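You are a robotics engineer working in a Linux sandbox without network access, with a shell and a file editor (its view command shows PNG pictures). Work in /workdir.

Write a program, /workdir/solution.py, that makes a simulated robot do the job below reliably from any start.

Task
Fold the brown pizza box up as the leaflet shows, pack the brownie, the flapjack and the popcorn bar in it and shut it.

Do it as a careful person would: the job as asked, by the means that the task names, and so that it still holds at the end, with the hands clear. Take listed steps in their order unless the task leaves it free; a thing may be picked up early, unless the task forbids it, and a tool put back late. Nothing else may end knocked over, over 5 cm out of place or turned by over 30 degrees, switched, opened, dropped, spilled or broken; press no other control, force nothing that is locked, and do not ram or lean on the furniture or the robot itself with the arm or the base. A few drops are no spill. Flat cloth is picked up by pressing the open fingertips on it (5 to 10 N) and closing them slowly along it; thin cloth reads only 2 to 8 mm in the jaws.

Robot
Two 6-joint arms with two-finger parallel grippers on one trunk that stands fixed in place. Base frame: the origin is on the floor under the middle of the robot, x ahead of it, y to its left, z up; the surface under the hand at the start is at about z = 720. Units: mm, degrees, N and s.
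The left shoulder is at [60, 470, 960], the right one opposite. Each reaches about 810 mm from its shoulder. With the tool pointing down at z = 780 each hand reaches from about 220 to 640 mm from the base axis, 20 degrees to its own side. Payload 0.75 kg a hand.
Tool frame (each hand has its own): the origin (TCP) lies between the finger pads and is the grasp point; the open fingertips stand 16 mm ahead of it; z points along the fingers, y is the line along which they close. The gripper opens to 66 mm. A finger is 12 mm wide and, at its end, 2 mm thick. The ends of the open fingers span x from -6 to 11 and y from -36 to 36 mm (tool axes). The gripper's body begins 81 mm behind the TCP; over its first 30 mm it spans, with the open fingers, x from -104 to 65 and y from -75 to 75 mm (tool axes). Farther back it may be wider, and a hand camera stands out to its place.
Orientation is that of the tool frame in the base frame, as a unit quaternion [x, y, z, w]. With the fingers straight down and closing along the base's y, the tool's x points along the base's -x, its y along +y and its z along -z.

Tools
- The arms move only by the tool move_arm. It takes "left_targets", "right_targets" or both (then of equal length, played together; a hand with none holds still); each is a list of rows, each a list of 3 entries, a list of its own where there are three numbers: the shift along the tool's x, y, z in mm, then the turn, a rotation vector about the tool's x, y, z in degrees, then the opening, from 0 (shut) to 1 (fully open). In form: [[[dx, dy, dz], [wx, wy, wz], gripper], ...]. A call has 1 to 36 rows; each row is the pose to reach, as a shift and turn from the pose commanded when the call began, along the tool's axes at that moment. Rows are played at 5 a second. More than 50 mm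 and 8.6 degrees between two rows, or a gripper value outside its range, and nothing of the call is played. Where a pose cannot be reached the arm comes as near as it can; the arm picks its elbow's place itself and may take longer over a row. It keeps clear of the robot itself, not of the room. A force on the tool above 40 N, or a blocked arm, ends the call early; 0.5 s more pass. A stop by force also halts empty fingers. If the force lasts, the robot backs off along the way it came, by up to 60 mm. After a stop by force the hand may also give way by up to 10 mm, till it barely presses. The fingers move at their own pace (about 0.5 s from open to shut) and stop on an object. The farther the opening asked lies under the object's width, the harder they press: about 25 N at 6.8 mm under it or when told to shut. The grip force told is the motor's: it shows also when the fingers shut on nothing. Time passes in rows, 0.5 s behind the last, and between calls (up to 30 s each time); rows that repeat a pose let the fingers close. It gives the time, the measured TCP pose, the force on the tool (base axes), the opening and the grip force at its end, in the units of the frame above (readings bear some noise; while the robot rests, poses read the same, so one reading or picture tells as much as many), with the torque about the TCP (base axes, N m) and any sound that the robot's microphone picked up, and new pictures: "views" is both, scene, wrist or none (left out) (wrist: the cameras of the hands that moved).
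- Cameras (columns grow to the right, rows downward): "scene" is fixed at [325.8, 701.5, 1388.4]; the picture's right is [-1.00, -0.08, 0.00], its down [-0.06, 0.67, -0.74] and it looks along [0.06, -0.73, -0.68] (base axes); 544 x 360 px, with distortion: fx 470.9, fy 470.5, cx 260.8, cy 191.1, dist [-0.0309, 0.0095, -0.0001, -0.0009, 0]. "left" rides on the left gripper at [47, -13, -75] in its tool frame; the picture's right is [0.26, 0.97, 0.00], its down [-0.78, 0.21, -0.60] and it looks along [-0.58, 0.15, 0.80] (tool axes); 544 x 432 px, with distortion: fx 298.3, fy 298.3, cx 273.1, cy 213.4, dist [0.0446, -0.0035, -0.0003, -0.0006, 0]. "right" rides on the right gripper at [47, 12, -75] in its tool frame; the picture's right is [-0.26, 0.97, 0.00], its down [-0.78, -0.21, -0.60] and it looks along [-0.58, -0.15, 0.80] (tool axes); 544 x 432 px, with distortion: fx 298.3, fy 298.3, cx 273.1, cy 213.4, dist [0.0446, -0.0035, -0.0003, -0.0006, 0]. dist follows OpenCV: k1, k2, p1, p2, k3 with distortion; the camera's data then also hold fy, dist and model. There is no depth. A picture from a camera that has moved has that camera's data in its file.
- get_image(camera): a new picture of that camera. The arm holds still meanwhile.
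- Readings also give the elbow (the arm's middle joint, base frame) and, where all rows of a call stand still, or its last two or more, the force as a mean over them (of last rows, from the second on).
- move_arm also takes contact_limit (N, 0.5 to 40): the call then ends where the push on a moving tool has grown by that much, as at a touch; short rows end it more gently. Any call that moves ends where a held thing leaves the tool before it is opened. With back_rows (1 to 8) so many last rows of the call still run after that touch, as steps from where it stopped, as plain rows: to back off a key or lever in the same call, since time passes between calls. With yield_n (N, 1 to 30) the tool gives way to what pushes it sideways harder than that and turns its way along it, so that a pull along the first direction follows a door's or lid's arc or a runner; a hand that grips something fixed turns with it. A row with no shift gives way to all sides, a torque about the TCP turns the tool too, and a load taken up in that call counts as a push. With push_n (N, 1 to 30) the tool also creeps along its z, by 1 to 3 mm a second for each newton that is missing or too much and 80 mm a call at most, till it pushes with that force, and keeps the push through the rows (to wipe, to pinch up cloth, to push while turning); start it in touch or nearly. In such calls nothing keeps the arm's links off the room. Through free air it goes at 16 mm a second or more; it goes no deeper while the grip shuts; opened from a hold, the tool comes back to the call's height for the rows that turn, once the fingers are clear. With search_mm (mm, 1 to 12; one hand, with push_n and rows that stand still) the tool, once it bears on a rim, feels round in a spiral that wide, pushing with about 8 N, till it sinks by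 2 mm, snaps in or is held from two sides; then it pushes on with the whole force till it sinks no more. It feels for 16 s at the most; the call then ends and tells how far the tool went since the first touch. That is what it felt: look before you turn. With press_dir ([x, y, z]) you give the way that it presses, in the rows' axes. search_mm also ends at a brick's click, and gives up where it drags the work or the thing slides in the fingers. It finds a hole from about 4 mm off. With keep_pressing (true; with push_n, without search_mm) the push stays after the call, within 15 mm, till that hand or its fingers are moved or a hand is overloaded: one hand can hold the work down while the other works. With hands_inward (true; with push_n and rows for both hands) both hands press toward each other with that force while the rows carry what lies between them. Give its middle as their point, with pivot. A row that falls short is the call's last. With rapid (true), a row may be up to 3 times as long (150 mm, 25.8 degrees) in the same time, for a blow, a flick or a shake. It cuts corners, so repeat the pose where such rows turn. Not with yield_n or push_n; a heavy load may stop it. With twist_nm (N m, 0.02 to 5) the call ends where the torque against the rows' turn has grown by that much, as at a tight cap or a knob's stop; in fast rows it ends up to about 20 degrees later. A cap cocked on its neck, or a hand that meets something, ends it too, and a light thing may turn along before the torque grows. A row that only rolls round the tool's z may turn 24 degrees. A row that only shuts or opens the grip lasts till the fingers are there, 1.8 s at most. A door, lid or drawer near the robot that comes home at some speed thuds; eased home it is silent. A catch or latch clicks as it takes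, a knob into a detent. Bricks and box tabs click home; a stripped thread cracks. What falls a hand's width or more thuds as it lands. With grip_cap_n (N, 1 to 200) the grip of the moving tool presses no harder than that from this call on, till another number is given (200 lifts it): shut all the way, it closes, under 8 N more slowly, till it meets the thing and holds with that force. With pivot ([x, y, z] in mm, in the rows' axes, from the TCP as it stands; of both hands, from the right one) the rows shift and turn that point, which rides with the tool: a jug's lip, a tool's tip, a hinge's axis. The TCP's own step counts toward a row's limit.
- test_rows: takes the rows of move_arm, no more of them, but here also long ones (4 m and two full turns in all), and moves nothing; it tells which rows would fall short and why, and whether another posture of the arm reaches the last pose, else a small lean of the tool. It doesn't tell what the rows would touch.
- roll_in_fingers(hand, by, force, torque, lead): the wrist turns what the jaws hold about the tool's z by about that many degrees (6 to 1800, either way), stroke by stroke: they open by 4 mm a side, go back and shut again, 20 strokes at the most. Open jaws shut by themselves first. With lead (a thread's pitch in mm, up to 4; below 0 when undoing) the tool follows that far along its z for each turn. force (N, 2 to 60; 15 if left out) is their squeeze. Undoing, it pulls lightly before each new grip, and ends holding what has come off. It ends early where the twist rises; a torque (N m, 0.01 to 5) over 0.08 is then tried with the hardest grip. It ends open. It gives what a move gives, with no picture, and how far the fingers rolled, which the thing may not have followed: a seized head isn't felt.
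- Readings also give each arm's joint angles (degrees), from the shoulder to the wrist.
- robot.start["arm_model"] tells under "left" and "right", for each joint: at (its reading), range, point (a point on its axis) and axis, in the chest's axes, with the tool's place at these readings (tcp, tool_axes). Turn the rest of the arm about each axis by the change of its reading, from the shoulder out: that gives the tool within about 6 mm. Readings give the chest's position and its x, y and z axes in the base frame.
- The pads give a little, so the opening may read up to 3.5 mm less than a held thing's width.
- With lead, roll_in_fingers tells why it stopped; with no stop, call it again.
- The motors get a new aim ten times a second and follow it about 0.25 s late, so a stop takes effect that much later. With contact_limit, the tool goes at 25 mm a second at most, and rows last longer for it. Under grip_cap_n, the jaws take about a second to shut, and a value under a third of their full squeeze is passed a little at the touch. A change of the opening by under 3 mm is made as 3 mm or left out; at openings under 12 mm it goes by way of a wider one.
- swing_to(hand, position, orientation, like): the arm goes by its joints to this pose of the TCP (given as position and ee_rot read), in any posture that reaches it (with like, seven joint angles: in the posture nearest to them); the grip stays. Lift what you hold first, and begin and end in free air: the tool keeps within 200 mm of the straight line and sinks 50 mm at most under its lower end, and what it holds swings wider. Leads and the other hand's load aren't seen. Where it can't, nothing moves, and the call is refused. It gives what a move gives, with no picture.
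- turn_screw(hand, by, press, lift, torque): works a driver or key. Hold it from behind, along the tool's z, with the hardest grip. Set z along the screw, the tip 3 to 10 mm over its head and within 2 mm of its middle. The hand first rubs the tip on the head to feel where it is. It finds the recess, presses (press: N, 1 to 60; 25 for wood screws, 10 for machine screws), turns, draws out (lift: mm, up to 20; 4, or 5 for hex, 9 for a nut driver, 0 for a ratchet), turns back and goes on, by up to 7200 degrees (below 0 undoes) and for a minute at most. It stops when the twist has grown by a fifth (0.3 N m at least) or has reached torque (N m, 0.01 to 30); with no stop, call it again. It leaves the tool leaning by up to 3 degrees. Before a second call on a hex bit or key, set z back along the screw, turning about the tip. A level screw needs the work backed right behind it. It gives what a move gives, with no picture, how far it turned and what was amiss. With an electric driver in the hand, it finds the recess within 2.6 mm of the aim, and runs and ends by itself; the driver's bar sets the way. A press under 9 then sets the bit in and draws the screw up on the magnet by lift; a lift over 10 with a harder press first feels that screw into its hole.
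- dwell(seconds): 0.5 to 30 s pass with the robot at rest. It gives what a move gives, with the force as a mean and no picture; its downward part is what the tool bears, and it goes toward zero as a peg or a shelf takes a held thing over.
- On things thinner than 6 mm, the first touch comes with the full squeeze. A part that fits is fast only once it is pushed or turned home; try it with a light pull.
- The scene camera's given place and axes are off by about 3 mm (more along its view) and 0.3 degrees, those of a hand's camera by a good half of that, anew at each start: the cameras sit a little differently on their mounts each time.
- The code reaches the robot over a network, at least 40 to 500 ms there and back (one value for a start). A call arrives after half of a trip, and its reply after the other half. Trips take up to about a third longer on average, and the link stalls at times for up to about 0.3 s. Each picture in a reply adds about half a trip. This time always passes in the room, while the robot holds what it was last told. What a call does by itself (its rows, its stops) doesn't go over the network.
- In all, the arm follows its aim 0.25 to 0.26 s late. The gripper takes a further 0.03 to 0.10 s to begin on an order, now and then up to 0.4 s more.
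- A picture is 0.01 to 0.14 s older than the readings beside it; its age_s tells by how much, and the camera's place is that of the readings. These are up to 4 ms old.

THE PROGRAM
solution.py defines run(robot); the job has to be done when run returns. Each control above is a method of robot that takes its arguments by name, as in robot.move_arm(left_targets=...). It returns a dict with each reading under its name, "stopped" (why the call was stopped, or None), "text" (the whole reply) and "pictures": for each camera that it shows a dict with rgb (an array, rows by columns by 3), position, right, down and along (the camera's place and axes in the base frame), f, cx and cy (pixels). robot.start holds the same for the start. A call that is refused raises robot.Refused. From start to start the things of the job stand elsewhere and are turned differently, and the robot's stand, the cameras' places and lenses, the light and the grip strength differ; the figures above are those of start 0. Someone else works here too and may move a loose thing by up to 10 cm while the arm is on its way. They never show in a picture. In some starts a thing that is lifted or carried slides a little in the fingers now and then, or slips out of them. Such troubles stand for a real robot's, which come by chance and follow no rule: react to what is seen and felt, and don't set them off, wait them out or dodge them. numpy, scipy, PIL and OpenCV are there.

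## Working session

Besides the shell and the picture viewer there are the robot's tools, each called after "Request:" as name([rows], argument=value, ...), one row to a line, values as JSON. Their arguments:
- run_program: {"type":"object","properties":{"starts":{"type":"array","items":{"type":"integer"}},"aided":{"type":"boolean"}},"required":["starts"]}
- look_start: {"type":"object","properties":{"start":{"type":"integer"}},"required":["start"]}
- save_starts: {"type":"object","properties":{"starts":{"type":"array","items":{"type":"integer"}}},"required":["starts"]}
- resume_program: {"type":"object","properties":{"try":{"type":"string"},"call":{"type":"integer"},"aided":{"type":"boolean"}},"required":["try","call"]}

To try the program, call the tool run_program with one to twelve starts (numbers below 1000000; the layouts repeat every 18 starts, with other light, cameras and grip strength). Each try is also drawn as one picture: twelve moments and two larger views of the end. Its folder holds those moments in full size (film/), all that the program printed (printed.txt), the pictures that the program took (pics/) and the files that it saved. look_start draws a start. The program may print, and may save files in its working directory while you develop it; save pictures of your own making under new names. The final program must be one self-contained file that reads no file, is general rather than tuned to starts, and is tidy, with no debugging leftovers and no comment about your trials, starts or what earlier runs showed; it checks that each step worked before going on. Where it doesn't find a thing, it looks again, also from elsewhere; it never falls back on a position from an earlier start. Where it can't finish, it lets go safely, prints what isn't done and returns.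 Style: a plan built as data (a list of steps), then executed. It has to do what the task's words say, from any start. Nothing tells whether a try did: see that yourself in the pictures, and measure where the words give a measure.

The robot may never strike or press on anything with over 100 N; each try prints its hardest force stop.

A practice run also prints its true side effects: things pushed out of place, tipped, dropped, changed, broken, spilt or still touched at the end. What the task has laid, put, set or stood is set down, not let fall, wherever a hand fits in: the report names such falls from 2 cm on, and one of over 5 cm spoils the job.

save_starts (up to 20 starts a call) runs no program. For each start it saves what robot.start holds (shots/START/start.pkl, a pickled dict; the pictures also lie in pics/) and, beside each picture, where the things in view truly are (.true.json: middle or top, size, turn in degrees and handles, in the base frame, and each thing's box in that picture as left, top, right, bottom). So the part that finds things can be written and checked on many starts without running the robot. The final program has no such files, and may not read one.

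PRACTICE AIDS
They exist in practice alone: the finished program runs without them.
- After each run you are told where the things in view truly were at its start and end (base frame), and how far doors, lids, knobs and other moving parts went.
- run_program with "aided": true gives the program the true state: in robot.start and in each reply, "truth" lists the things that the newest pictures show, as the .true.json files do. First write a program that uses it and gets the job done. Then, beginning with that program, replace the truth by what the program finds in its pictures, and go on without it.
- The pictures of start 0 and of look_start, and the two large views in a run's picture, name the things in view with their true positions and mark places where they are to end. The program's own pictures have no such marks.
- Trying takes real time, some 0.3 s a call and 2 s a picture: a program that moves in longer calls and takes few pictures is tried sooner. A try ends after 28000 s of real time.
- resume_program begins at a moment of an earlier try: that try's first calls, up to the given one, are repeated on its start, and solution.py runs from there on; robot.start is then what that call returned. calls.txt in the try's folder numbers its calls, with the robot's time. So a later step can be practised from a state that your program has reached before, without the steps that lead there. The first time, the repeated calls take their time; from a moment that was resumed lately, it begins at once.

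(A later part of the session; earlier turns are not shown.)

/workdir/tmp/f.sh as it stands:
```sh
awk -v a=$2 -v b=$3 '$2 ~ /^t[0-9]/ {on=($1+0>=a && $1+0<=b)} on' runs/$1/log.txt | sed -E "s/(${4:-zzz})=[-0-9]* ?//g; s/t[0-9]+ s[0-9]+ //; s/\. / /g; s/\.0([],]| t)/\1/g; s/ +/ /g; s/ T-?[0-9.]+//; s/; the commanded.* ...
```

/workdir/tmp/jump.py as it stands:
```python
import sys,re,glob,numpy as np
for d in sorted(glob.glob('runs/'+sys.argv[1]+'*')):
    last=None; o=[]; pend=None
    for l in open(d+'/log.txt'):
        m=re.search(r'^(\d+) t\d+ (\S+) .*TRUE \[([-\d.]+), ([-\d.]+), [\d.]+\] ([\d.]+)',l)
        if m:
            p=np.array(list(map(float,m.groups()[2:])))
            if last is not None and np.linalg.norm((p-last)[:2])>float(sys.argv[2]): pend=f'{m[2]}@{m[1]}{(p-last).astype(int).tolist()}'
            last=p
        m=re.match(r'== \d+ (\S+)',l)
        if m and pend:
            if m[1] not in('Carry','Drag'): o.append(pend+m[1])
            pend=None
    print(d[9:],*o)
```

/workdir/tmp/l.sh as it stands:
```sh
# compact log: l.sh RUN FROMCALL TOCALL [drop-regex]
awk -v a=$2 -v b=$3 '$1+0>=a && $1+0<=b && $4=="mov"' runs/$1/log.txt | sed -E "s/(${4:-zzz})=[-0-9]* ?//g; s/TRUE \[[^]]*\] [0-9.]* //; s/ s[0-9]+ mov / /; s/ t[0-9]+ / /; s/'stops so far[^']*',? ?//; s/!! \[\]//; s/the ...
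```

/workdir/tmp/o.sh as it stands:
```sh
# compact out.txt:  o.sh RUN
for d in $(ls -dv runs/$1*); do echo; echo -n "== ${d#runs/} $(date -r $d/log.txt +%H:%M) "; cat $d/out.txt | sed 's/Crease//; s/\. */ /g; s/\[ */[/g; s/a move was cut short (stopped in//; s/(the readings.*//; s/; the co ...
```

```bash
cd /workdir; bash tmp/o.sh 033
```

```text
== 033_start36 00:32  #0 Drag [343 -95 197 ]||FS=7|FS=20|FS=81|Carry [375 -52 182 ]|Side|FS=95 FFE=0/-40 FBE=2/-40 #1 Carry [385 -69 181 ] FFE=-40|FFE=-40|NS=19|NS=87 NFE=-8/-14 NBE=-13 #2 FBE=92 #3 NBE=93 #4 FFE=88 #5 NFE=89 #6 Carry [367 -49 183 ]|||top=6/10||top=13|Lock front=89 top=90/80 inner=89/99 FS=89 #7 |NFE=103/90 FW=10/7|FW=26/23|FW=53/56|FW=85|FW=103 #8 NW=22/25|NW=70|NW=92 #9 flap=32/23|flap=53/62|flap=83/88 #10 Prise back=7/-0|Lid back=30/-0 #11 Pack back=30 [1 51 ] #12 Pack [1 5 ] #13 Pack [-2 -41 ] #14 Shut back=90/87 lid=82/91 NBE=88|Shut|Shut|Shut|Shut lid=93/91|END t1557 cpu136|
== 033_start37 00:36  #0 FS=6|FS=20|FS=80|FS=95 FFE=-46/-42 FBE=2/-42 #1 Carry [395 -129 194 ]||NS=19|NS=91 NFE=-24/-29 NBE=-28 #2 FS=92 FBE=93 #3 NBE=90 #4 FFE=90/87 #5 NFE=90 #6 top=0|Carry [348 -128 194 ]||||Carry [345 -127 193 ]||top=9 FFE=85|top=11 FFE=79|Carry [311 -92 170 ]|Lock|LOST@46/36|Lock front=89 top=88/84 inner=90/95 FS=88 FFE=83/90 #7 286 ! a move was cut short ()|301 ! row 2 (right hand): at 40 N|309 ! a move was cut short ()|323 ! row 1 (right hand): at 47 N|331 ! a move was cut short ()|345 ! row 1 (right hand): at 42 N|345 ! row 1 (right hand): at 42 N|Carry [382 -47 182 ] FS=91|FS=91|FW=11/4|FW=24|FW=33|FW=67|FW=94 #8 Carry [371 -50 182 ]||NW=8/0||NW=22|NW=68|NW=94 #9 flap=29/24|flap=48/56|flap=65|flap=81/86 #10 Prise back=13/-0|Lid back=29 flap=86 FFE=87/90 #11 Pack [1 54 ] #12 Pack [1 6 ] #13 Pack [-6 -40 ]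 #14 Shut back=87 lid=87/91 flap=83/88|Shut|END t1663 cpu160|
== 033_start38 00:35  #0 FS=11|FS=26|FS=86 FFE=-6/-12 FBE=-1/-12 #1 Carry [380 -8 164 ]||FFE=-12||Carry [393 46 170 ]|||NS=19|NS=89 NFE=-19 NBE=-19 #2 FBE=92 #3 NBE=92 #4 FFE=92 #5 NFE=86 #6 top=12/3 inner=0/10|Lock front=88 top=89/80 inner=89/99 NFE=88 #7 Carry [370 -42 176 ] FS=91|FS=91|FW=10/6|FW=23|FW=53/56|FW=61/64|FFE=84/90 FW=93 #8 Carry [379 -43 181 ]||NW=20/23|NW=63|NW=93 #9 LOST@59/3|flap=32/24 FW=90/93|357 ! row 20 (right hand): at 40 N|flap=64 FW=94|flap=81/88 #10 Carry [379 -45 182 ]|Prise|Prise back=13/-0 flap=90 FBE=93|Lid back=27 #11 Pack [-1 51 ] #12 Pack [0 4 ] #13 Pack [24 -479 ]|bar 470 30 False [331 6 428 7 71 ] [0 0 0 ] 0 49|bar 472 170 False [331 6 428 7 71 ] [0 0 0 ] 0 53|Pack [39 -447 ]|Pack [24 -479 ]|bar 478 30 False [331 7 428 6 71 5] [0 0 0 ] 0 49|bar 480 170 False [331 7 428 6 71 5] [0 0 0 ] 0 52|Pack [39 -447 ]|Pack [25 -476 ]|bar 486 30 False [330 6 426 1 71 3] [0 0 0 ] 0 45|bar 488 170 False [330 6 426 1 71 3] [0 0 0 ] 0 53|Pack [39 -447 ]|bar 505 30 False [373 4 -7 2 -177 1] [0 0 0 ] 0 29|bar 507 170 False [373 4 -7 2 -177 1] [0 0 0 ] 0 49|bar 509 170 False [373 4 -7 2 -177 1] [0 0 0 ] 0 54|bar 511 170 False [373 4 -7 2 -177 1] [0 0 0 ] 0 54|bar 513 170 False [373 4 -7 2 -177 1] [0 0 0 ] 0 53|bar 515 170 False [373 4 -7 2 -177 1] [0 0 0 ] 0 54|490 ! the popcorn bar is not to be found #14 Shut back=86 lid=88 NBE=86/89|Shut lid=79/86|Shut|Shut|Shut|Shut back=94/87 flap=77/90|END t1620 cpu157|
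== 033_start40 00:26  #0 |FS=14/16|Drag [362 -157 191 ]|Side|FS=87 FFE=-4/-10 FBE=1/-10 #1 Carry [397 -169 182 ]||NS=18|NS=92 NFE=-30/-34 NBE=-34 #2 Carry [363 -147 194 ]|Ear|FBE=93 #3 Carry [396 -168 182 ]|Ear|NBE=93 #4 Carry [372 -149 194 ]|Ear|FFE=85 #5 Carry [385 -148 170 ]|Ear|NFE=89/85 #6 Carry [361 -148 188 ]||top=6/9|top=12/15|Carry [339 -132 170 ]|Lock|Lock front=89 top=90/81 inner=89/98 NS=88 NFE=83/90 FFE=83/90 #7 FW=6/3|FW=24|FW=55/58|FW=91 #8 Carry [375 -75 182 ] FS=92|FS=92|NW=23|NW=63|NW=91 #9 flap=22|flap=57/64|flap=82/87 #10 Prise back=12|Carry [381 -69 182 ]|Lid|Lid back=29 #11 Carry [361 -51 177 ]|Pack [-106 -304 ]|Pack [3 52 ] #12 Pack [1 5 ] #13 Pack [-10 -43 ] #14 Shut back=89 lid=88/92|END t1360 cpu142|
== 033_start41 00:35  #0 FS=6|FS=18|FS=83|FS=95 FFE=-38 FBE=2/-38 #1 Carry [394 -150 176 ]|||NS=11|NS=22|Carry [394 -148 176 ]|Side|NS=87 NFE=-12 NBE=-2/-13 #2 Carry [323 -166 188 ]|Ear|FBE=92 #3 Carry [376 -170 177 ]|Ear|NBE=91 #4 Carry [323 -167 188 ]|Ear|FFE=88 #5 Carry [377 -169 178 ]|Ear|Carry [376 -170 177 ]|Ear|NFE=84 #6 top=3/6|top=5/11 FFE=83|Carry [354 -174 177 ]||top=9/14|top=11/17|Carry [391 -107 153 ]|Lock|Lock front=90 top=89/82 inner=89/97 NFE=85/90 FS=88 FFE=83/90 #7 |Carry [383 -67 176 ] FS=93|FS=93|FW=11/8|FW=23|FW=27/34|FW=65/68|FW=93 #8 Carry [379 -66 181 ]||NW=20/23|NW=64|NW=92 #9 flap=32/23|flap=55/59|flap=88 #10 Prise back=13/-0|Lid back=26|Lid back=32 #11 Pack [-4 51 ] #12 Pack [-3 4 ] #13 Pack [-2 -42 ] #14 Shut back=88 lid=85/88|Shut|Shut|Shut lid=94/88|END t1624 cpu194|
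== 033_start42 00:34  #0 FS=7|FS=17|FS=82|FS=96 FFE=-40 FBE=0/-40 #1 Carry [386 -147 188 ]|||||NS=7|Carry [388 -129 188 ]||NS=22|NS=93 NFE=-30/-34 NBE=-35 #2 FBE=92 #3 NBE=89 #4 FFE=89/85 #5 NFE=87 #6 Carry [371 -33 183 ]||top=12|LOST@44/36|Lock front=89 top=89/80 inner=89/99 NS=88 NFE=87/90 NBE=71 FS=90 FBE=74 #7 Carry [375 -29 175 ] FS=92 FFE=85/90|FS=92 FFE=85/90||FW=15|FW=25|FW=53/56|FW=87|FW=104 #8 Carry [373 -48 181 ]||NW=14/6|NW=23/27|NW=63|NW=93 #9 flap=18/22|flap=35/41|flap=72/76|flap=86/89 #10 Prise lid=13/0 NBE=75 FS=91/89|Lid lid=19|Lid|Carry [363 -105 205 ] FS=92|Lid FS=92|Lid|Lid|Lid|Lid|Lid|Lid|FAILED 10 every try has failed|END t1331 cpu587|
== 033_start44 00:29 LOST@0/10 #0 Drag [309 -110 155 ]|Swivel [309 -110 155 ]|Swivel [300 -105 170 ]|FS=16|FS=92 FFE=-31 FBE=-32 #1 Carry [388 -109 176 ]|||NS=18|NS=87 NFE=-12 NBE=-13 #2 Carry [356 -110 182 ]|Ear|FBE=92 #3 Carry [374 -107 182 ]|Ear|NBE=91 #4 FFE=88 #5 NFE=84 #6 Carry [351 -146 187 ]||top=6|top=6/10|top=10/13 FFE=83|Carry [310 -111 164 ]|Lock|Lock front=90 top=89 inner=89/92 NFE=86/90 FS=89 FFE=83/90 #7 Carry [377 -31 176 ] FS=91|FS=91|FW=13/6|NFE=97/90 FW=22|FW=28/32|FW=59/62|FW=93 #8 Carry [376 -47 182 ]||NW=20|NW=46/49|NW=57|NW=86|NW=103 #9 front=99/89 flap=20/23 FFE=96/90|flap=26/36|flap=74|flap=86 #10 Prise back=12/-0 NW=95|Lid back=29 #11 Pack [-2 51 ] #12 Pack [-2 4 ] #13 Pack [-4 -41 ] #14 Shut back=90 lid=86/91 NBE=82/91 FBE=83/93|Shut|END t1367 cpu153|
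== 033_start45 00:32  #0 |FS=13|FS=90 FFE=-22 FBE=-22 #1 NS=12|NS=86 NFE=-17/-14 NBE=-13 #2 Carry [374 -72 183 ]|Ear|FBE=92 #3 NBE=92 #4 FFE=90 #5 NFE=88 #6 top=3|||Carry [351 -74 182 ]||top=11|Lock front=89 top=90 inner=89 #7 FW=7/0||||FW=12/4|FW=23|FW=30/34|FW=63|FW=87|FW=103 #8 ||Carry [373 -48 182 ]||||||NW=23|NW=61/64|NW=92 #9 flap=29/22|flap=55/60|flap=82/84 #10 Prise back=10/-0|Lid back=29 #11 Pack [3 51 ] #12 Pack [-1 4 ] #13 549 ! the jaws do not hold the popcorn bar|bar 561 30 False [498 7 225 8 91 1] [0 0 0 ] 0 07|Pack [4 -40 ] #14 Shut back=88 lid=86/91 flap=89|Shut|END t1517 cpu147|
== 033_start48 00:26  #0 Drag [340 -87 200 ]||FS=7|FS=19|FS=81|FS=95 FFE=-40 FBE=1/-40 #1 Carry [386 -48 182 ]||||NS=21/19|NS=87 NFE=-11 NBE=-13 #2 FBE=92 #3 NBE=94 #4 FFE=91 #5 NFE=89 #6 top=8/3 inner=0/9|inner=0/14|Lock front=90 top=90/80 inner=89/99 FS=91 #7 FW=11/7|FW=25|FW=50/53|FW=58|FW=90 #8 NW=20/24|NW=67|NW=91 #9 flap=31/23|flap=55/61|flap=82/87 #10 Prise back=14/-0|Lid back=28 #11 Carry [385 -34 182 ] FS=93|Pack FS=93 [-46 -284 ]|Pack [0 52 ] #12 Pack [0 8 ] #13 Pack [11 -40 ] #14 Shut back=87 lid=89/92 NS=93/90 NBE=94/90|END t1295 cpu116|
== 033_start49 00:37  #0 Drag [350 -109 183 ]||FS=6|FS=16/18|FS=87 FFE=5/-8 FBE=3/-8 #1 Carry [385 -128 170 ]||||Carry [383 -128 169 ]||NS=19|NS=89 NFE=-25 NBE=-24 #2 Carry [350 -112 182 ]|Ear|FBE=92 #3 Carry [385 -133 170 ]|Ear|NBE=89 #4 Carry [362 -111 176 ]|Ear|FFE=89 #5 Carry [386 -131 170 ]|Ear|NFE=95/86 #6 Carry [338 -149 181 ]||top=9 NFE=87|top=12/14|Carry [337 -110 182 ]|Lock|Lock front=89 top=89/80 inner=89/99 NFE=95/90 FS=90 FFE=93/90 #7 |FW=19/6|FW=28|FW=54/57|FW=90 #8 Carry [375 -54 181 ] FS=92|FS=92|NW=7/0||||Carry [374 -46 181 ]||||NW=21|436 ! row 19 (right hand): at 40 N|NW=41/44|NW=68|NW=91 #9 Carry [372 -47 182 ]||flap=17/23|flap=20/33|LOST@95/3||flap=71/77|flap=87/90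 #10 Prise inner=96/99 lid=11/-1 NFE=87|Lid back=27/30 lid=2/-2 #11 Pack [-2 52 ] #12 Pack [1 5 ] #13 Pack [-7 -37 ] #14 Shut front=88 back=89 lid=90 flap=68/90 FBE=88|END t1648 cpu161|
== 033_start50 00:45  #0 FS=5|FS=18|FS=86 FFE=-11 FBE=-7 #1 Carry [397 -149 182 ]||||NS=17|NS=87 NFE=-12 NBE=-13 #2 Carry [359 -110 194 ]|Ear|FBE=94 #3 Carry [394 -146 182 ]|Ear|NBE=94 #4 Carry [360 -111 194 ]|Ear|FFE=89 #5 Carry [396 -148 181 ]|Ear|NFE=89 #6 Carry [348 -130 194 ]||top=3/7|top=6/11|top=15/18|Carry [321 -68 200 ]|Lock|Lock front=89 top=90 inner=89 FS=90 #7 Carry [369 -48 176 ]||inner=82/89 FW=10/6|FW=31/27|FW=57/60|FW=93 #8 Carry [367 -46 182 ]||NW=10/2|NW=22/26|NW=63|NW=93 #9 flap=29/24|flap=57/63|flap=86/90 #10 Prise back=3/14 lid=13/-2|Lid back=31 lid=5 #11 Pack [-0 50 ] #12 Pack [-4 8 ] #13 Pack [-12 -42 ] #14 Shut back=90/87 lid=82/87 NBE=95/90 FFE=88|Shut|Shut|Shut|Shut|Shut|Shut|Shut|Shut|END t1976 cpu179|
== 033_start52 00:35  #0 FS=10|Drag [429 -108 176 ]||FS=20|FS=84|FS=95 FFE=-2/-38 FBE=2/-38 #1 NS=20|NS=91 NFE=-27 NBE=-29 #2 Carry [405 -70 194 ]|Ear|FBE=92 #3 NBE=91/94 #4 FFE=87 #5 NFE=90 #6 Carry [402 -14 201 ]||top=15/8 inner=0/5|Lock front=90 top=89/93 inner=88 FFE=86/90 #7 Carry [406 -55 175 ]||243 ! row 19 (right hand): at 40 N|FW=22|FW=32|Carry [402 -48 176 ]||FW=70|FW=94 #8 NFE=85/90 NW=23|NW=63|NW=94 #9 LOST@57/3|flap=24|flap=60|flap=84 #10 Prise back=12/-0|Lid back=29 #11 Pack [1 55 ] #12 Pack [2 7 ] #13 bar 441 30 False [658 5 124 5 -120 4] [0 0 0 ] 0 00|bar 448 30 False [600 5 156 7 -118 8] [0 0 0 ] 0 00|Nudge|Pack [0 -43 ] #14 Shut back=87 lid=82/91|Shut|Shut|Shut|Shut|END t1648 cpu140|
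```

View /workdir/runs/033_start50/film.png

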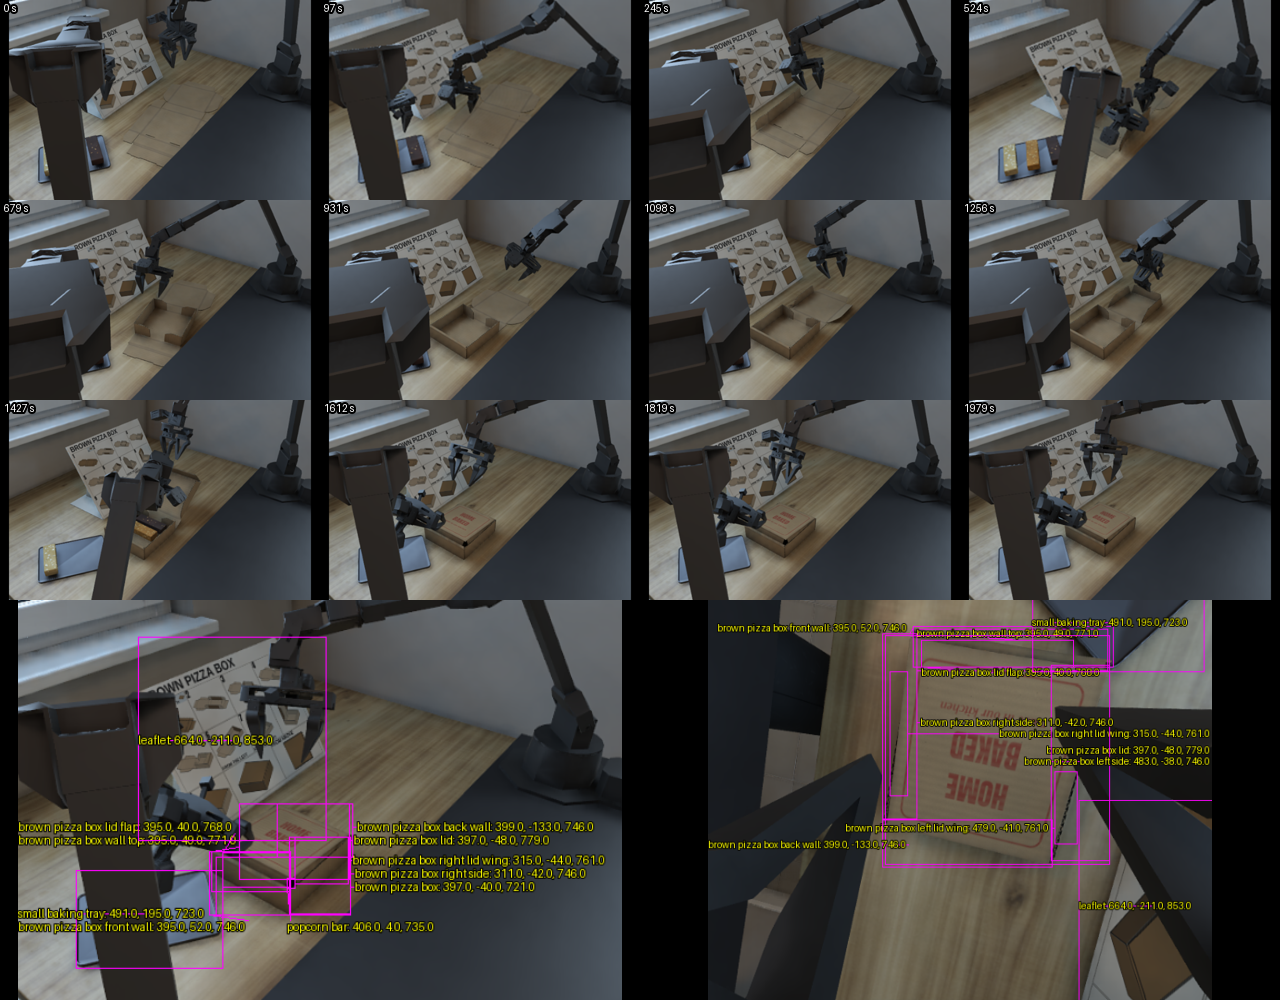

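```bash
cd /workdir; for s in 45 50 36; do d=033_start$s; n=$(grep "Shut" runs/$d/out.txt | head -1 | cut -d' ' -f1); echo "== $d"; bash tmp/l.sh $d $((n+6)) $((n+34)) "NS|FS|NFE|FFE|NBE|FBE|top|inner|front" | cut -c1-110 ; done; cat dev/hook.py | head -60
```

```text
== 033_start45
584 l2: e[-0 -0.6 -0.4] F[6 -5 4] g65.8/0.1 
585 r7: e[0.5 -2 -0.3] F[-1 0 4] g0.0/26.0 
586 r36: e[-3.1 3.5 -1.1] F[5 7 1] g0.0/26.3 
587 r5: e[-3.6 3.1 1 ] F[6 7 3] g0.0/25.8 
588 r9: e[-1.4 0.5 -0.8] F[5 8 2] g0.0/25.7 
589 r3: e[-0.3 -0.2 0.6] F[4 5 3] g0.0/25.9 
590 r2: e[0.5 -0.8 0.1] F[4 7 3] g0.0/25.7 
591 l4: e[0.5 -0.2 -0.4] F[-5 5 -6] g65.8/0.1 
592 l6: e[-1 -2.8 -0.8] F[6 -7 3] g65.8/0.0 
593 r2: e[0.5 -1.5 0.5] F[6 7 4] g0.0/26.1 
594 r2: e[0.6 -0.5 0.2] F[4 7 4] g0.0/26.1 
595 r2: e[-0.8 -1 0.8] F[3 4 5] g0.0/25.9 
596 l3: e[-0.2 0.5 0.2] F[-7 5 -5] g65.8/0.1 
597 r36: e[2.4 1.1 -3.3] F[1 4 9] g0.0/25.6 
598 r21: e[2.5 1 -3.2] F[1 4 9] g0.0/25.9 
599 r8: e[3.7 -0.2 -3.1] F[-2 -2 -6] g0.0/25.5 
600 r28: e[4.4 0.4 -3.5] F[3 5 12] g0.0/25.1 
601 r8: e[4.1 -0.4 -3.4] F[-2 -2 -5] g0.0/26.2 
602 r12: e[5.7 -0.6 -5.5] F[-1 -1 -4] g65.9/0.0 
603 l5: e[-0.9 0 0.4] F[1 -0 -6] g65.8/0.0 
607 l3: e[0.9 -0.5 -0.9] F[6 -4 2] g65.8/0.1 
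608 r5: e[-0.2 -0 0.2] F[0 -0 3] g65.9/0.1 
611 l8: e[-1.7 -0.3 1.1] F[5 -4 4] g65.8/0.1 
612 l2: e[-0 -0.2 0.4] F[7 -6 4] g65.8/0.3 
== 033_start50
502 l8: e[-0 -0.1 1 ] F[5 -4 5] g65.9/0.2 
503 l2: e[0.6 -0.5 -0.3] F[7 -6 3] g65.9/0.0 
504 r7: e[-0.8 -0.8 1 ] F[-2 0 3] g0.0/23.2 
505 r36: e[-1.6 3 -1 ] F[7 6 3] g0.0/23.4 
506 r3: e[-2.5 2.5 -0.8] F[7 6 3] g0.0/23.2 
507 r9: e[-1.2 0.5 0.5] F[6 9 3] g0.0/22.6 
508 r3: e[-1.1 0.5 0.5] F[5 8 3] g0.0/23.4 
509 r2: e[0.8 -0.3 0.4] F[5 6 4] g0.0/23.8 
510 l4: e[0.5 -0.8 -0.6] F[-6 5 -7] g65.9/0.1 
511 l7: e[-0.7 -1.1 -1.8] F[7 -6 3] g65.9/0.0 
512 r2: e[1.2 -0.6 0.6] F[6 5 3] g0.0/23.2 
513 r2: e[1.1 -0.8 -0.2] F[6 7 4] g0.0/23.3 
514 r2: e[-0.2 -1.4 0.5] F[4 6 6] g0.0/23.7 
515 l3: e[-1.1 1.5 0.6] F[-6 6 -5] g65.9/0.1 
516 r36: e[1.2 -0.8 -2.2] F[-1 1 10] g0.0/22.8 
517 r21: e[1.3 -0.9 -2.2] F[-1 1 11] g0.0/23.5 
518 r8: e[1.2 -1.5 -2.6] F[-4 -3 -6] g0.0/22.1 
519 r28: e[2.4 -1.4 -2.4] F[0 2 10] g0.0/22.8 
520 r8: e[3 -1.2 -2.9] F[-3 -2 -4] g0.0/23.0 
521 r12: e[3.5 -1.1 -6.1] F[-0 -0 -5] g65.9/0.0 
522 l5: e[-0.4 -0.4 1.2] F[2 -1 -4] g65.9/0.1 
526 l3: e[1.6 0.9 -1.6] F[7 -6 2] g65.9/0.0 
527 r5: e[-0.9 -0.4 2.2] F[-2 -1 3] g65.9/0.0 
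== 033_start36
484 l8: e[0.2 1.5 1.8] F[6 -3 5] g66.1/0.1 
485 l2: e[-2.4 -1.4 -0.1] F[7 -4 3] g66.1/0.0 
486 r7: e[-0.6 0.2 0.6] F[-1 -1 3] g0.0/25.8 
487 r36: e[0.8 0.8 -2.3] F[7 6 -0] g0.0/25.9 
488 r14: e[-2 0.6 -0.3] F[5 7 3] g0.0/25.5 
489 r9: e[-0.4 0.4 -0.6] F[5 7 3] g0.0/25.6 
490 r3: e[-0.6 -0.4 1.2] F[4 5 4] g0.0/25.8 
491 r2: e[0.1 -0.6 0 ] F[4 6 4] g0.0/25.9 
492 l4: e[-0.9 0.2 -1.3] F[-7 5 -7] g66.1/0.0 
493 l6: e[-2.6 -3.5 -0.3] F[8 -6 3] g66.1/0.0 
494 r2: e[0 -0.5 0.7] F[4 8 6] g0.0/25.9 
495 r2: e[0.1 0.4 -0.8] F[4 7 4] g0.0/25.9 
496 r2: e[-0 0.5 -0.6] F[5 8 4] g0.0/26.0 
497 l3: e[-0.1 0.1 0.3] F[-9 4 -5] g66.1/0.0 
498 r36: e[1.8 -1 -2 ] F[0 2 11] g0.0/26.2 
499 r21: e[1.8 -1.1 -2 ] F[-0 1 11] g0.0/25.9 
500 r8: e[2.3 -2.2 -0.3] F[-4 -4 -5] g0.0/25.8 
501 r28: e[4.1 -1.5 -2.1] F[2 3 10] g0.0/25.9 
502 r8: e[3.8 -2.3 -2.9] F[-1 -1 -6] g0.0/25.4 
503 r12: e[4.7 -0.6 -3.1] F[-1 0 -6] g66.1/0.0 
504 l5: e[-1 -2.2 -0.8] F[1 -1 -5] g66.1/0.0 
508 l3: e[1.4 0.3 0.9] F[8 -5 2] g66.1/0.0 
509 r5: e[-1.7 -0.4 1.8] F[-1 -2 3] g66.1/0.0 

# ---- development recorder
import pickle, time, traceback
np.set_printoptions(precision=1, suppress=True, linewidth=200)
def LOG(*a):
    with open('log.txt','a') as f: print(*a,file=f)
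SH={'front wall':'front','wall top':'top','inner wall':'inner','back wall':'back','lid':'lid','lid flap':'flap','right side':'near side','right front ear':'near front ear','right back ear':'near back ear','right lid wing':'near wing','left side':'far side','left front ear':'far front ear','left back ear':'far back ear','left lid wing':'far wing'}
def ABB(n): return ''.join(w[0] for w in n.split()).upper() if ' ' in n else n
class Rec:
    tag=''; watch=None
    def __init__(s,robot):
        s.r=robot; s.start=robot.start; s.Refused=robot.Refused; s.n=0; s.rig=None; s.ang={}; s.box=None; s.things={}; s.last_full=0; s.note('start',robot.start,{})
    def note(s,name,r,k):
        o=''
        for p in r.get('pictures',{}).values(): p['n']=s.n
        if 'left_position' in r: s.last_full=s.n
        for t in r.get('pictures') and r.get('truth') or []: s.things[t['name']]=t
        if r.get('pictures') and r.get('truth'):
            T={t['name'][16:]:t for t in r['truth'] if t['name'].startswith('brown p')}
            if '' in T: o=f"TRUE {T['']['centre']} {T['']['yaw']%360} t{T['']['tilt']} "; s.box=vec(*T['']['centre'][:2],T['']['yaw']%360)
            for n,t in T.items():
                if n in SH: s.ang[SH[n]]=t['now']
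            o+=' '.join(f"{ABB(SH[n])}={t['now']:.0f}" for n,t in T.items() if n in SH and abs(t['now'])>.6)
        e=''; want={}
        for h in HANDS:
            if h+'_targets' in k and s.rig:
                a=s.rig.arms[h]; B=s.rig.tracker.box.axes; want[h]=(a.command,a.joints,a.sense,a.droop.copy(),a.pose.push)
                m=a.measured(r); tz=vec(*[min((m.pos+m.rot@vec(x,sg*m.opening/2,z))[2]-720 for x,z in((-1.6,16.3),(8,16.9))) for sg in(-1,1)])
                if tz.max()<8: e+=f"z{tz} "
                e+=f"{h[0]}{len(k[h+'_targets'])}: e{(a.measured(r).pos-a.pose.pos)@B} F{(vec(*r[h+'_wrist_force'])@B).round()} T{(vec(*r[h+'_torque'])@m.rot)[0]:.2f} g{r[h+'_grip_width']}/{r[h+'_gripper_force']} "
        extra=[l for l in r.get('text','').split('\n') if l and not l.startswith(('left_','right_','chest','time','left joints','right joints','taken','stops so'))]
        LOG(s.n,f"t{r.get('time',0):.0f}",Rec.tag,name[:3],e,o,('!! '+str(extra)[:200]) if r.get('stopped') or extra else '')
        d=dict(r,tag=Rec.tag,n=s.n,want=want,pictures={c:dict(p,rgb=None) for c,p in r.get('pictures',{}).items()},track=s.rig.tracker.state.copy() if s.rig else None)
        with open('log.pkl','ab') as f: pickle.dump(d,f)
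        for c,p in r.get('pictures',{}).items(): cv2.imwrite(f'{c}_{s.n:03d}_{Rec.tag.replace(" ","")}.jpg',p['rgb'][...,::-1],[1,98,cv2.IMWRITE_JPEG_SAMPLING_FACTOR,cv2.IMWRITE_JPEG_SAMPLING_FACTOR_444])
    def __getattr__(s,name):
        def call(**k):
            if name=='move_arm' and Rec.watch: k['views']=Rec.watch
            r=getattr(s.r,name)(**k); s.n+=1; s.note(name,r,k); return r
        return call
def EST(tr): b=tr.box; return f"EST {b.state[:3]} "+' '.join(f"{ABB(p.name)}={b[p.name]:.0f}" for p in PANELS[1:] if abs(b[p.name])>.6)
_reaches=Arm.reaches
def reaches_logged(self,pose):
    ok=_reaches(self,pose)
    if not ok: Arm.last_miss=(Rec.tag,self.hand,np.degrees(self.readings_for(pose)))
    return ok
Arm.reaches=reaches_logged

_move=Rig.move; WATCH=None
def move_watched(self,paths,**k):
    global MOST_ROWS
    if WATCH and not k.get('free') and (max(map(len,paths.values()))>4 or Rec.tag=='s6' and 'left' in paths): MOST_ROWS,Rec.watch=WATCH
    try: return _move(self,paths,**k)
    finally: MOST_ROWS,Rec.watch=36,None
Rig.move=move_watched
```

```bash
cd /workdir; for s in 42 37; do d=033_start$s; n=$(grep "Lock front" runs/$d/out.txt | head -1 | cut -d' ' -f1); echo "== $d"; bash tmp/f.sh $d $((n+3)) $((n+34)) "NS|FS|NFE|FFE" | cut -c1-140 ; done
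```

```text
== 033_start42
253 get TRUE [373, -36, 722] 184 t0 inner=-1 FBE=93 top=10 NBE=91 
 43 EST [371.8 -36.5 183.6] top=11 NBE=90 FBE=91 sup 0.83/74 0.2s
255 mov r6: e[ 0 0.4 -0.5] F[5 4 5.] g0.0/23.0 
256 mov z[3.3 3.3] r7: e[-1.4 -2.8 2.8] F[ 6 5 19.] g0.0/23.7 
257 mov z[1.8 1.8] l8: e[-1.3 0.3 0.2] F[ 5 -3 4.] g0.0/25.8 
258 mov l32: e[-1.3 -2.6 -3.8] F[ 4 -8 5.] g53.5/1.0 
259 mov l4: e[-1.5 -1.1 -2.6] F[ 4 -7 6.] g53.1/0.0 
260 mov l6: e[-0.8 0.2 -1.5] F[ 3 -7 6.] g46.8/1.2 
261 mov l8: e[-0.2 0.5 -0.7] F[ 5 -10 5.] g33.8/1.9 
262 mov z[3.9 3.9] r4: e[-1.8 -2.9 3.3] F[6 4 7.] g0.0/23.5 
263 mov l5: e[-0.3 -1.4 -3 ] F[-4 6 1.] g28.1/2.6 !! ['stopped in row 4 (left hand): the held thing left the tool
264 mov l1: e[-0.1 -1.3 -2.9] F[ 1 -2 -2.] g28.1/2.8 
265 mov l11: e[-0.1 -1.3 -2.3] F[-2 3 -2.] g28.3/2.7 
266 mov l10: e[1 2.4 0.9] F[-7 10 -4.] g8.8/33.2 
267 mov l12: e[ 0 -4.6 3.7] F[ 7 -10 20.] g9.2/33.0 !! ['heard: click, click']
268 mov l11: e[ 1.8 -0.4 -3.1] F[-7 11 -4.] g0.0/23.5 
269 mov l12: e[ 3.2 -2.2 -8.7] F[ 2 -1 10.] g0.0/23.8 
270 mov l12: e[ 2 -1 -3.4] F[-0 1 -5.] g65.7/0.0 
271 swi 
272 mov r6: e[ 1.2 0.7 -2.2] F[ 2 -1 -5.] g65.7/0.0 
273 swi 
274 get TRUE [391, 33, 721] 166 t0 FBE=74 NBE=72 top=80 inner=99 front=90 
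 44 EST [371.8 -36.5 183.6] top=11 NBE=90 FBE=91 sup 0.13/104 2.0s
== LOST@44/36
277 mov l3: e[ 1.3 -0.6 -4.5] F[ 0 -1 -4.] g65.7/0.1 r3: e[ 0.9 -0.2 -2.3] F[ 1 1 -5.] T-0.06 g65.7/0.1 
278 mov l14: e[ 0 -1.2 -1.6] F[-8 11 -0.] g65.7/0.0 
279 get TRUE [391, 33, 721] 166 t0 FBE=74 NBE=72 top=80 inner=99 front=90 
 45 EST [391.2 30.6 165.5] front=89 top=89 inner=89 NBE=71 FBE=74 sup 0.89/189 6.9s
== 250 Lock front=89 top=89/80 inner=89/99 /90 NBE=71 FBE=74
== STEP 7 t716
282 mov l12: e[-0.5 3.1 5.1] F[-6 3 1.] g65.7/0.1 
283 mov r35: e[ 2.3 0.3 -1 ] F[ 7 13 1.] g65.7/0.0 
284 get TRUE [391, 33, 721] 166 t0 FBE=74 top=80 NBE=72 inner=99 front=90 
 46 EST [391.4 30.9 165.5] front=89 top=89 inner=89 NBE=71 FBE=74 sup 0.95/40 0.1s
== 033_start37
259 get TRUE [305, -94, 722] 170 t0 inner=-1 top=13 FBE=93 NBE=90 
 45 EST [310.2 -90.5 170.3] top=12 NBE=89 FBE=91 sup 0.86/81 0.1s
261 mov r6: e[-1.4 0.5 0 ] F[2 4 5.] g0.0/25.5 
262 mov z[3.5 3.5] r7: e[-0.6 -2.4 3 ] F[ 4 10 30.] g0.0/25.6 
263 mov z[1.6 1.6] l8: e[-0.2 0.1 -0 ] F[ 4 -3 4.] g0.0/25.8 
264 mov l34: e[ 1.1 -0.3 -1.1] F[ 6 -7 5.] g50.0/0.3 
265 mov l4: e[ 0.7 1.9 -0.5] F[ 4 -7 5.] g53.2/0.8 
266 mov l6: e[ 1.1 1.4 -0.2] F[ 5 -8 7.] g45.1/0.9 
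267 mov l8: e[0.9 0.2 1 ] F[ 0 -1 1.] g33.1/3.8 !! ['stopped in row 8 (left hand): the held thing left the tool
268 mov z[3.8 3.8] r1: e[-1.4 -2.9 3.3] F[ 2 2 11.] g0.0/25.6 
269 mov l5: e[-0.1 -0.5 0.4] F[ 7 -11 7.] g30.0/2.2 
270 mov l11: e[-0.2 -0.3 0.1] F[ 3 -6 7.] g30.1/3.1 
271 mov l10: e[-0.9 -0.2 3.2] F[-6 8 1.] g8.8/32.9 
272 mov l12: e[-1.2 -2.2 5.9] F[ 7 -9 21.] g9.2/33.2 !! ['heard: click, click']
273 mov l11: e[ 1.6 -0.8 -4.4] F[-8 12 -4.] g0.0/23.8 
274 mov l12: e[ 3.3 0.8 -6.6] F[ 1 1 12.] g0.0/23.8 
275 mov l12: e[ 1.5 -1 -4.2] F[-0 1 -5.] g65.8/0.2 
276 swi 
277 mov r6: e[ 0.3 0.9 -0.9] F[ 0 1 -5.] g65.9/0.0 
278 swi 
279 get TRUE [305, -147, 722] 155 t0 top=84 inner=95 NBE=91 front=90 FBE=94 
281 get TRUE [305, -147, 722] 155 t0 top=84 inner=95 NBE=91 front=90 FBE=94 NW=1 
 46 EST [310.2 -90.5 170.3] top=12 NBE=89 FBE=91 sup 0.09/114 1.7s
== LOST@46/36
282 mov l3: e[ 1.1 -0.2 -5 ] F[-0 1 -5.] g65.8/0.1 r3: e[2 0.5 1.1] F[ 0 0 -5.] T-0.08 g65.9/0.1 
283 mov l12: e[-1.2 1.1 3.7] F[-4 7 -2.] g65.8/0.2 
284 get TRUE [305, -147, 722] 155 t0 top=84 inner=95 NBE=91 front=90 FBE=94 NW=1 
 47 EST [ 311.3 -143.1 155.9] front=89 top=88 inner=90 NBE=89 FBE=93 sup 0.80/237 8.1s
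== 256 Lock front=89 top=88/84 inner=90/95 /90
== STEP 7 t780
287 mov r36: e[ 1.1 0.2 -0.1] F[-2 1 2.] g65.9/0.1 
288 mov r9: e[0.2 2.9 0.2] F[-0 1 3.] g65.9/0.2 
289 get TRUE [305, -147, 722] 155 t0 FBE=94 NBE=91 top=84 front=90 inner=95 
 48 EST [ 310.8 -143.4 155.6] front=89 top=88 inner=90 NBE=89 FBE=93 sup 0.70/51 0.1s
290 mov r2: e[ 0.2 -0 -1.9] F[-1 1 3.] g65.9/0.0 
```

```bash
cd /workdir; for d in $(ls -dv runs/027* runs/028* runs/033*); do n=$(grep -m1 "heard: click" $d/log.txt | cut -d' ' -f1); [ -z "$n" ] && continue; a=$(awk -v n=$n '$1+0<n && /TRUE \[/' $d/log.txt | tail -1 | grep -o "TRUE \[[^]]*\] [0-9]*"); b=$(awk -v n=$n '$1+0>n && /TRUE \[/' $d/log.txt | head -1 | grep -o "TRUE \[[^]]*\] [0-9]*"); echo "${d#runs/} $(python3 -c "
import re,sys
a,b=[[float(x) for x in re.findall(r'-?[\d.]+',s)] for s in sys.argv[1:]]; print([round(b[i]-a[i]) for i in (0,1,3)])" "$a" "$b") $(bash tmp/l.sh ${d#runs/} $n $((n+2)) | sed 's/^[0-9]* //; s/g[0-9.]*\/[0-9.]*//; s/heard: //; s/stopped in row.*/STOP/' | tr '\n' ' ')"; done | cut -c1-190
```

```text
027_start1 [4, -2, 0] l12: e[-4.9 -2.4 11.4] F[8 -8 14]  !! ['click, click'] l11: e[-1.7 3.1 8.4] F[-8 9 -4]   l13: e[0.4 0.2 1.1] F[-0 0 14]   
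027_start2 [3, -1, 0] l12: e[-5.2 -3.1 9 ] F[8 -5 14]  !! ['click, click'] l11: e[1.1 3.7 6.2] F[-9 8 -3]   l13: e[3.7 1.5 -1.1] F[-3 2 14]   
027_start6 [2, 2, 0] l12: e[-4.4 -3.6 5.9] F[5 -12 11]  !! ['click, click'] l11: e[0.8 2.1 6 ] F[-5 13 -3]   l13: e[2.1 -0.9 -0.7] F[2 -4 14]   
027_start9 [-3, -48, 6] l12: e[-0.8 -2.9 1 ] F[7 -11 17]  !! ['click, click'] l11: e[-1.1 -1.8 -4.8] F[-8 13 -5]   l13: e[-2.3 -1 -3.5] F[3 -4 20]   
027_start13 [7, -66, -14] l12: e[-7.2 -9.8 2.1] F[8 -11 8]  !! ['click, click'] l11: e[-1.3 5.1 8.1] F[-11 12 -3]   l13: e[1.4 0.5 0.6] F[-2 2 14]   
027_start14 [32, -59, -12] l12: e[-0.2 -1.9 2.3] F[2 -8 19]  !! ['click, click'] l11: e[1.9 -1.7 -5.4] F[-2 12 -3]   l13: e[0.6 0.3 -1.9] F[-0 2 21]   
027_start15 [-1, 5, 0] l12: e[-0.4 -2.1 9.6] F[4 -14 17]  !! ['click, click'] l11: e[0.4 0.7 6.3] F[-4 12 -4]   l13: e[1.2 -1.8 -2 ] F[3 -5 15]   
027_start16 [3, 2, 0] l16: e[0.1 -2.6 5.3] F[4 -14 22]  !! ['click, click'] l13: e[1.6 2.5 5.2] F[-3 11 -4]   l13: e[2.4 1.6 -0.5] F[-2 7 16]   
028_start18 [3, 2, -1] l16: e[-1 -5.2 5.5] F[6 -9 19]  !! ['click, click'] l13: e[2.8 2.4 6.9] F[-8 12 -4]   l13: e[5 -1 -2.2] F[2 -2 14]   
028_start21 [0, 1, 0] l12: e[1.1 -0 9.2] F[6 -13 18]  !! ['click, click'] l11: e[4.1 5.3 5.4] F[-5 12 -4]   l13: e[6.1 1.5 -1.3] F[0 3 14]   
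028_start22 [-1, 3, 0] l16: e[1.9 -2.5 5 ] F[0 -16 22]  !! ['click, click'] l13: e[5.6 2.6 5.3] F[-1 15 -4]   l13: e[5.4 0.4 -1.1] F[1 5 14]   
028_start23 [4, 1, 0] l12: e[-4.2 0.3 8.9] F[7 -15 15]  !! ['click, click'] l11: e[0.6 2.9 6 ] F[-6 15 -3]   l13: e[1.4 0.9 -0.7] F[-0 3 15]   
028_start25 [5, 4, 1] l12: e[-5.6 -6.6 6.5] F[7 -9 14]  !! ['click, click'] l11: e[-0.9 2.3 6.1] F[-8 10 -3]   l13: e[1.1 -0.6 -0.6] F[3 -2 14]   
028_start26 [4, 7, 0] l16: e[-1.7 -3.6 5.8] F[4 -16 23]  !! ['click, click'] l13: e[1 1.8 6.7] F[-4 15 -4]   l13: e[1.3 -1.5 -2 ] F[0 2 14]   
028_start28 [3, 3, -1] l12: e[-1 0.5 9.4] F[6 -10 14]  !! ['click, click'] l11: e[0.1 3.8 5.7] F[-9 12 -4]   l13: e[2.8 -0 -2.9] F[1 -1 14]   
028_start29 [2, 1, 0] l16: e[0.5 -3.7 3.5] F[6 -7 20]  !! ['click, click'] l13: e[6.9 5.4 3.3] F[-5 8 -5]   l13: e[7.6 2.5 -2 ] F[1 0 14]   
028_start30 [6, 58, -4] l12: e[1.6 -0.7 5.4] F[6 -9 20]  !! ['click, click'] l11: e[4.6 0.1 -3.6] F[-7 12 -4]   l13: e[4.6 0.3 -1.1] F[-1 1 24]   
028_start33 [2, 6, 0] l12: e[1.1 -1.2 10.5] F[3 -11 16]  !! ['click, click'] l11: e[3.7 2 6.2] F[-3 11 -4]   l13: e[3.4 -1.1 -0.7] F[-1 3 14]   
028_start34 [-61, 50, 13] l12: e[1.4 -0.9 2.5] F[1 -8 18]  !! ['click, click'] l11: e[3.1 -1.5 -6.3] F[-4 14 -3]   l13: e[2.4 -0 -0.8] F[2 -5 24]   
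028_start35 [2, 6, 0] l12: e[0.5 0.4 10.6] F[-2 -15 16]  !! ['click, click'] l11: e[1.3 2.5 7.4] F[-1 17 -3]   l13: e[0.4 -0.6 0.2] F[-0 0 13]   
033_start36 [-4, -2, -2] l12: e[0.1 -4.2 4.1] F[7 -10 19]  !! ['click, click'] l11: e[2.4 -0.8 -4.1] F[-9 14 -4]   l12: e[3 -1.2 -7.6] F[2 -3 11]   
033_start37 [0, -53, -15] l12: e[-1.2 -2.2 5.9] F[7 -9 21]  !! ['click, click'] l11: e[1.6 -0.8 -4.4] F[-8 12 -4]   l12: e[3.3 0.8 -6.6] F[1 1 12]   
033_start38 [-12, -24, 9] l12: e[-3.3 -8 3 ] F[7 -6 17]  !! ['click, click'] l11: e[3.3 -0.7 -4.5] F[-9 7 -3]   l12: e[5.4 0.3 -9.5] F[3 1 9]   
033_start40 [-2, -3, 1] l12: e[-3.5 -6.1 4.8] F[9 -11 19]  !! ['click, click'] l11: e[3.1 -0.9 -3.6] F[-10 14 -3]   l12: e[3.8 -1 -5.1] F[-1 3 12]   
033_start41 [6, -12, -9] l8: e[2 -0.5 -5 ] F[-15 7 -6]  !! ['click, click'] l16: e[3.9 -3.8 -3.4] F[0 3 20]   l13: e[1.2 1.1 -4.8] F[-15 9 -3]   
033_start42 [18, 69, -18] l12: e[0 -4.6 3.7] F[7 -10 20]  !! ['click, click'] l11: e[1.8 -0.4 -3.1] F[-7 11 -4]   l12: e[3.2 -2.2 -8.7] F[2 -1 10]   
033_start44 [4, -13, -15] l12: e[-2.3 -6 4.6] F[10 -11 18]  !! ['click, click'] l11: e[0.9 -0.9 -3.6] F[-11 13 -3]   l12: e[2.3 -1.5 -3.9] F[-0 1 15]   
033_start45 [5, -1, -4] l12: e[0.5 -3.6 4.4] F[8 -12 19]  !! ['click, click'] l11: e[1 0.1 -2.6] F[-7 12 -3]   l12: e[0.9 -0.9 -2.7] F[2 -3 16]   
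033_start48 [-3, -9, 4] l12: e[0.1 -3.9 6.4] F[7 -12 21]  !! ['click, click'] l11: e[-0.2 -0.2 -3.4] F[-7 14 -3]   l12: e[1.4 -1.5 -8.5] F[-4 10 11]   
033_start49 [-1, -3, -4] l12: e[-1.1 -5.2 4.3] F[7 -13 20]  !! ['click, click'] l11: e[2.1 -0.3 -4.4] F[-6 16 -3]   l12: e[2.8 -1.8 -8.6] F[-3 7 11]   
033_start50 [0, -6, -2] l12: e[0.1 -3.3 4.4] F[1 -13 20]  !! ['click, click'] l11: e[1.4 -1.4 -1.7] F[-2 13 -4]   l12: e[0.9 -0.1 -0.9] F[-1 5 18]   
033_start52 [2, -15, 7] l12: e[0.1 -3.5 4.6] F[4 -12 21]  !! ['click, click'] l11: e[0.9 -1.2 -3 ] F[-4 13 -4]   l12: e[0.7 -1.4 -2.2] F[3 -5 17]   
```

```bash
cd /workdir; for s in 30 34; do d=028_start$s; n=$(grep -m1 "heard: click" runs/$d/log.txt | cut -d' ' -f1); bash tmp/f.sh $d $n $((n+6)) "NS|FS|NFE|FFE" | cut -c1-120; done; d=028_start33;  n=$(grep -m1 "heard: click" runs/$d/log.txt | cut -d' ' -f1); bash tmp/f.sh $d $n $((n+6)) "NS|FS|NFE|FFE" | cut -c1-120; python3 tmp/jump.py 033 20
```

```text
297 mov l12: e[ 1.6 -0.7 5.4] F[ 6 -9 20.] g9.1/29.4 !! ['heard: click, click']
298 mov l11: e[ 4.6 0.1 -3.6] F[-7 12 -4.] g0.0/23.8 
299 mov l13: e[ 4.6 0.3 -1.1] F[-1 1 24.] g0.0/24.0 
300 mov l13: e[ 4.7 -0.9 -4.3] F[ 1 -1 -5.] g65.5/0.0 
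301 mov r9: e[ 0.3 2 -1.9] F[-2 -2 -4.] g66.0/0.0 
302 get TRUE [375, 2, 721] 177 t0 FBE=72 NBE=73 top=88 inner=91 front=89 
238 mov l12: e[ 1.4 -0.9 2.5] F[ 1 -8 18.] g9.2/29.9 !! ['heard: click, click']
239 mov l11: e[ 3.1 -1.5 -6.3] F[-4 14 -3.] g0.0/22.8 
240 mov l13: e[ 2.4 -0 -0.8] F[ 2 -5 24.] g0.0/22.7 
241 mov l14: e[ 1.6 -2.5 -6 ] F[ 0 0 -5.] g65.5/0.1 
242 mov r9: e[ 1.6 -0.6 -3.3] F[ 0 -0 -5.] g65.9/0.1 
243 get TRUE [354, 31, 721] 218 t0 FBE=74 NBE=73 top=90 inner=89 front=89 
196 mov l12: e[ 1.1 -1.2 10.5] F[ 3 -11 16.] g9.2/25.5 !! ['heard: click, click']
197 mov l11: e[3.7 2 6.2] F[-3 11 -4.] g0.0/26.0 
198 mov l13: e[ 3.4 -1.1 -0.7] F[-1 3 14.] g0.0/25.5 
199 mov l14: e[2 0.1 7.1] F[-2 1 -5.] g65.9/0.0 
200 mov r9: e[-2.4 -6.9 20.1] F[ 1 -0 -5.] g65.9/0.1 
201 get TRUE [324, -48, 722] 194 t0 top=84 FBE=93 NBE=91 inner=95 front=89 
start36 s7@280[21, 1, 1]Crease
start37 s6@279[0, -53, -15]Lock s7@390[-27, 1, -1]Crease
start38 s6@237[-12, -24, 9]Lock
start40 s7@266[20, -1, 0]Crease
start41 s7@380[-21, 4, -1]Crease
start42 s6@274[18, 69, -18]Lock
start44 s7@311[-25, 1, -1]Crease s9@414[0, 29, 0]Crease
start45 s7@312[-25, 3, -1]Crease
start48
start49 s7@308[21, 3, 1]Crease
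start50
start52 s7@275[-24, 2, -2]Crease
```

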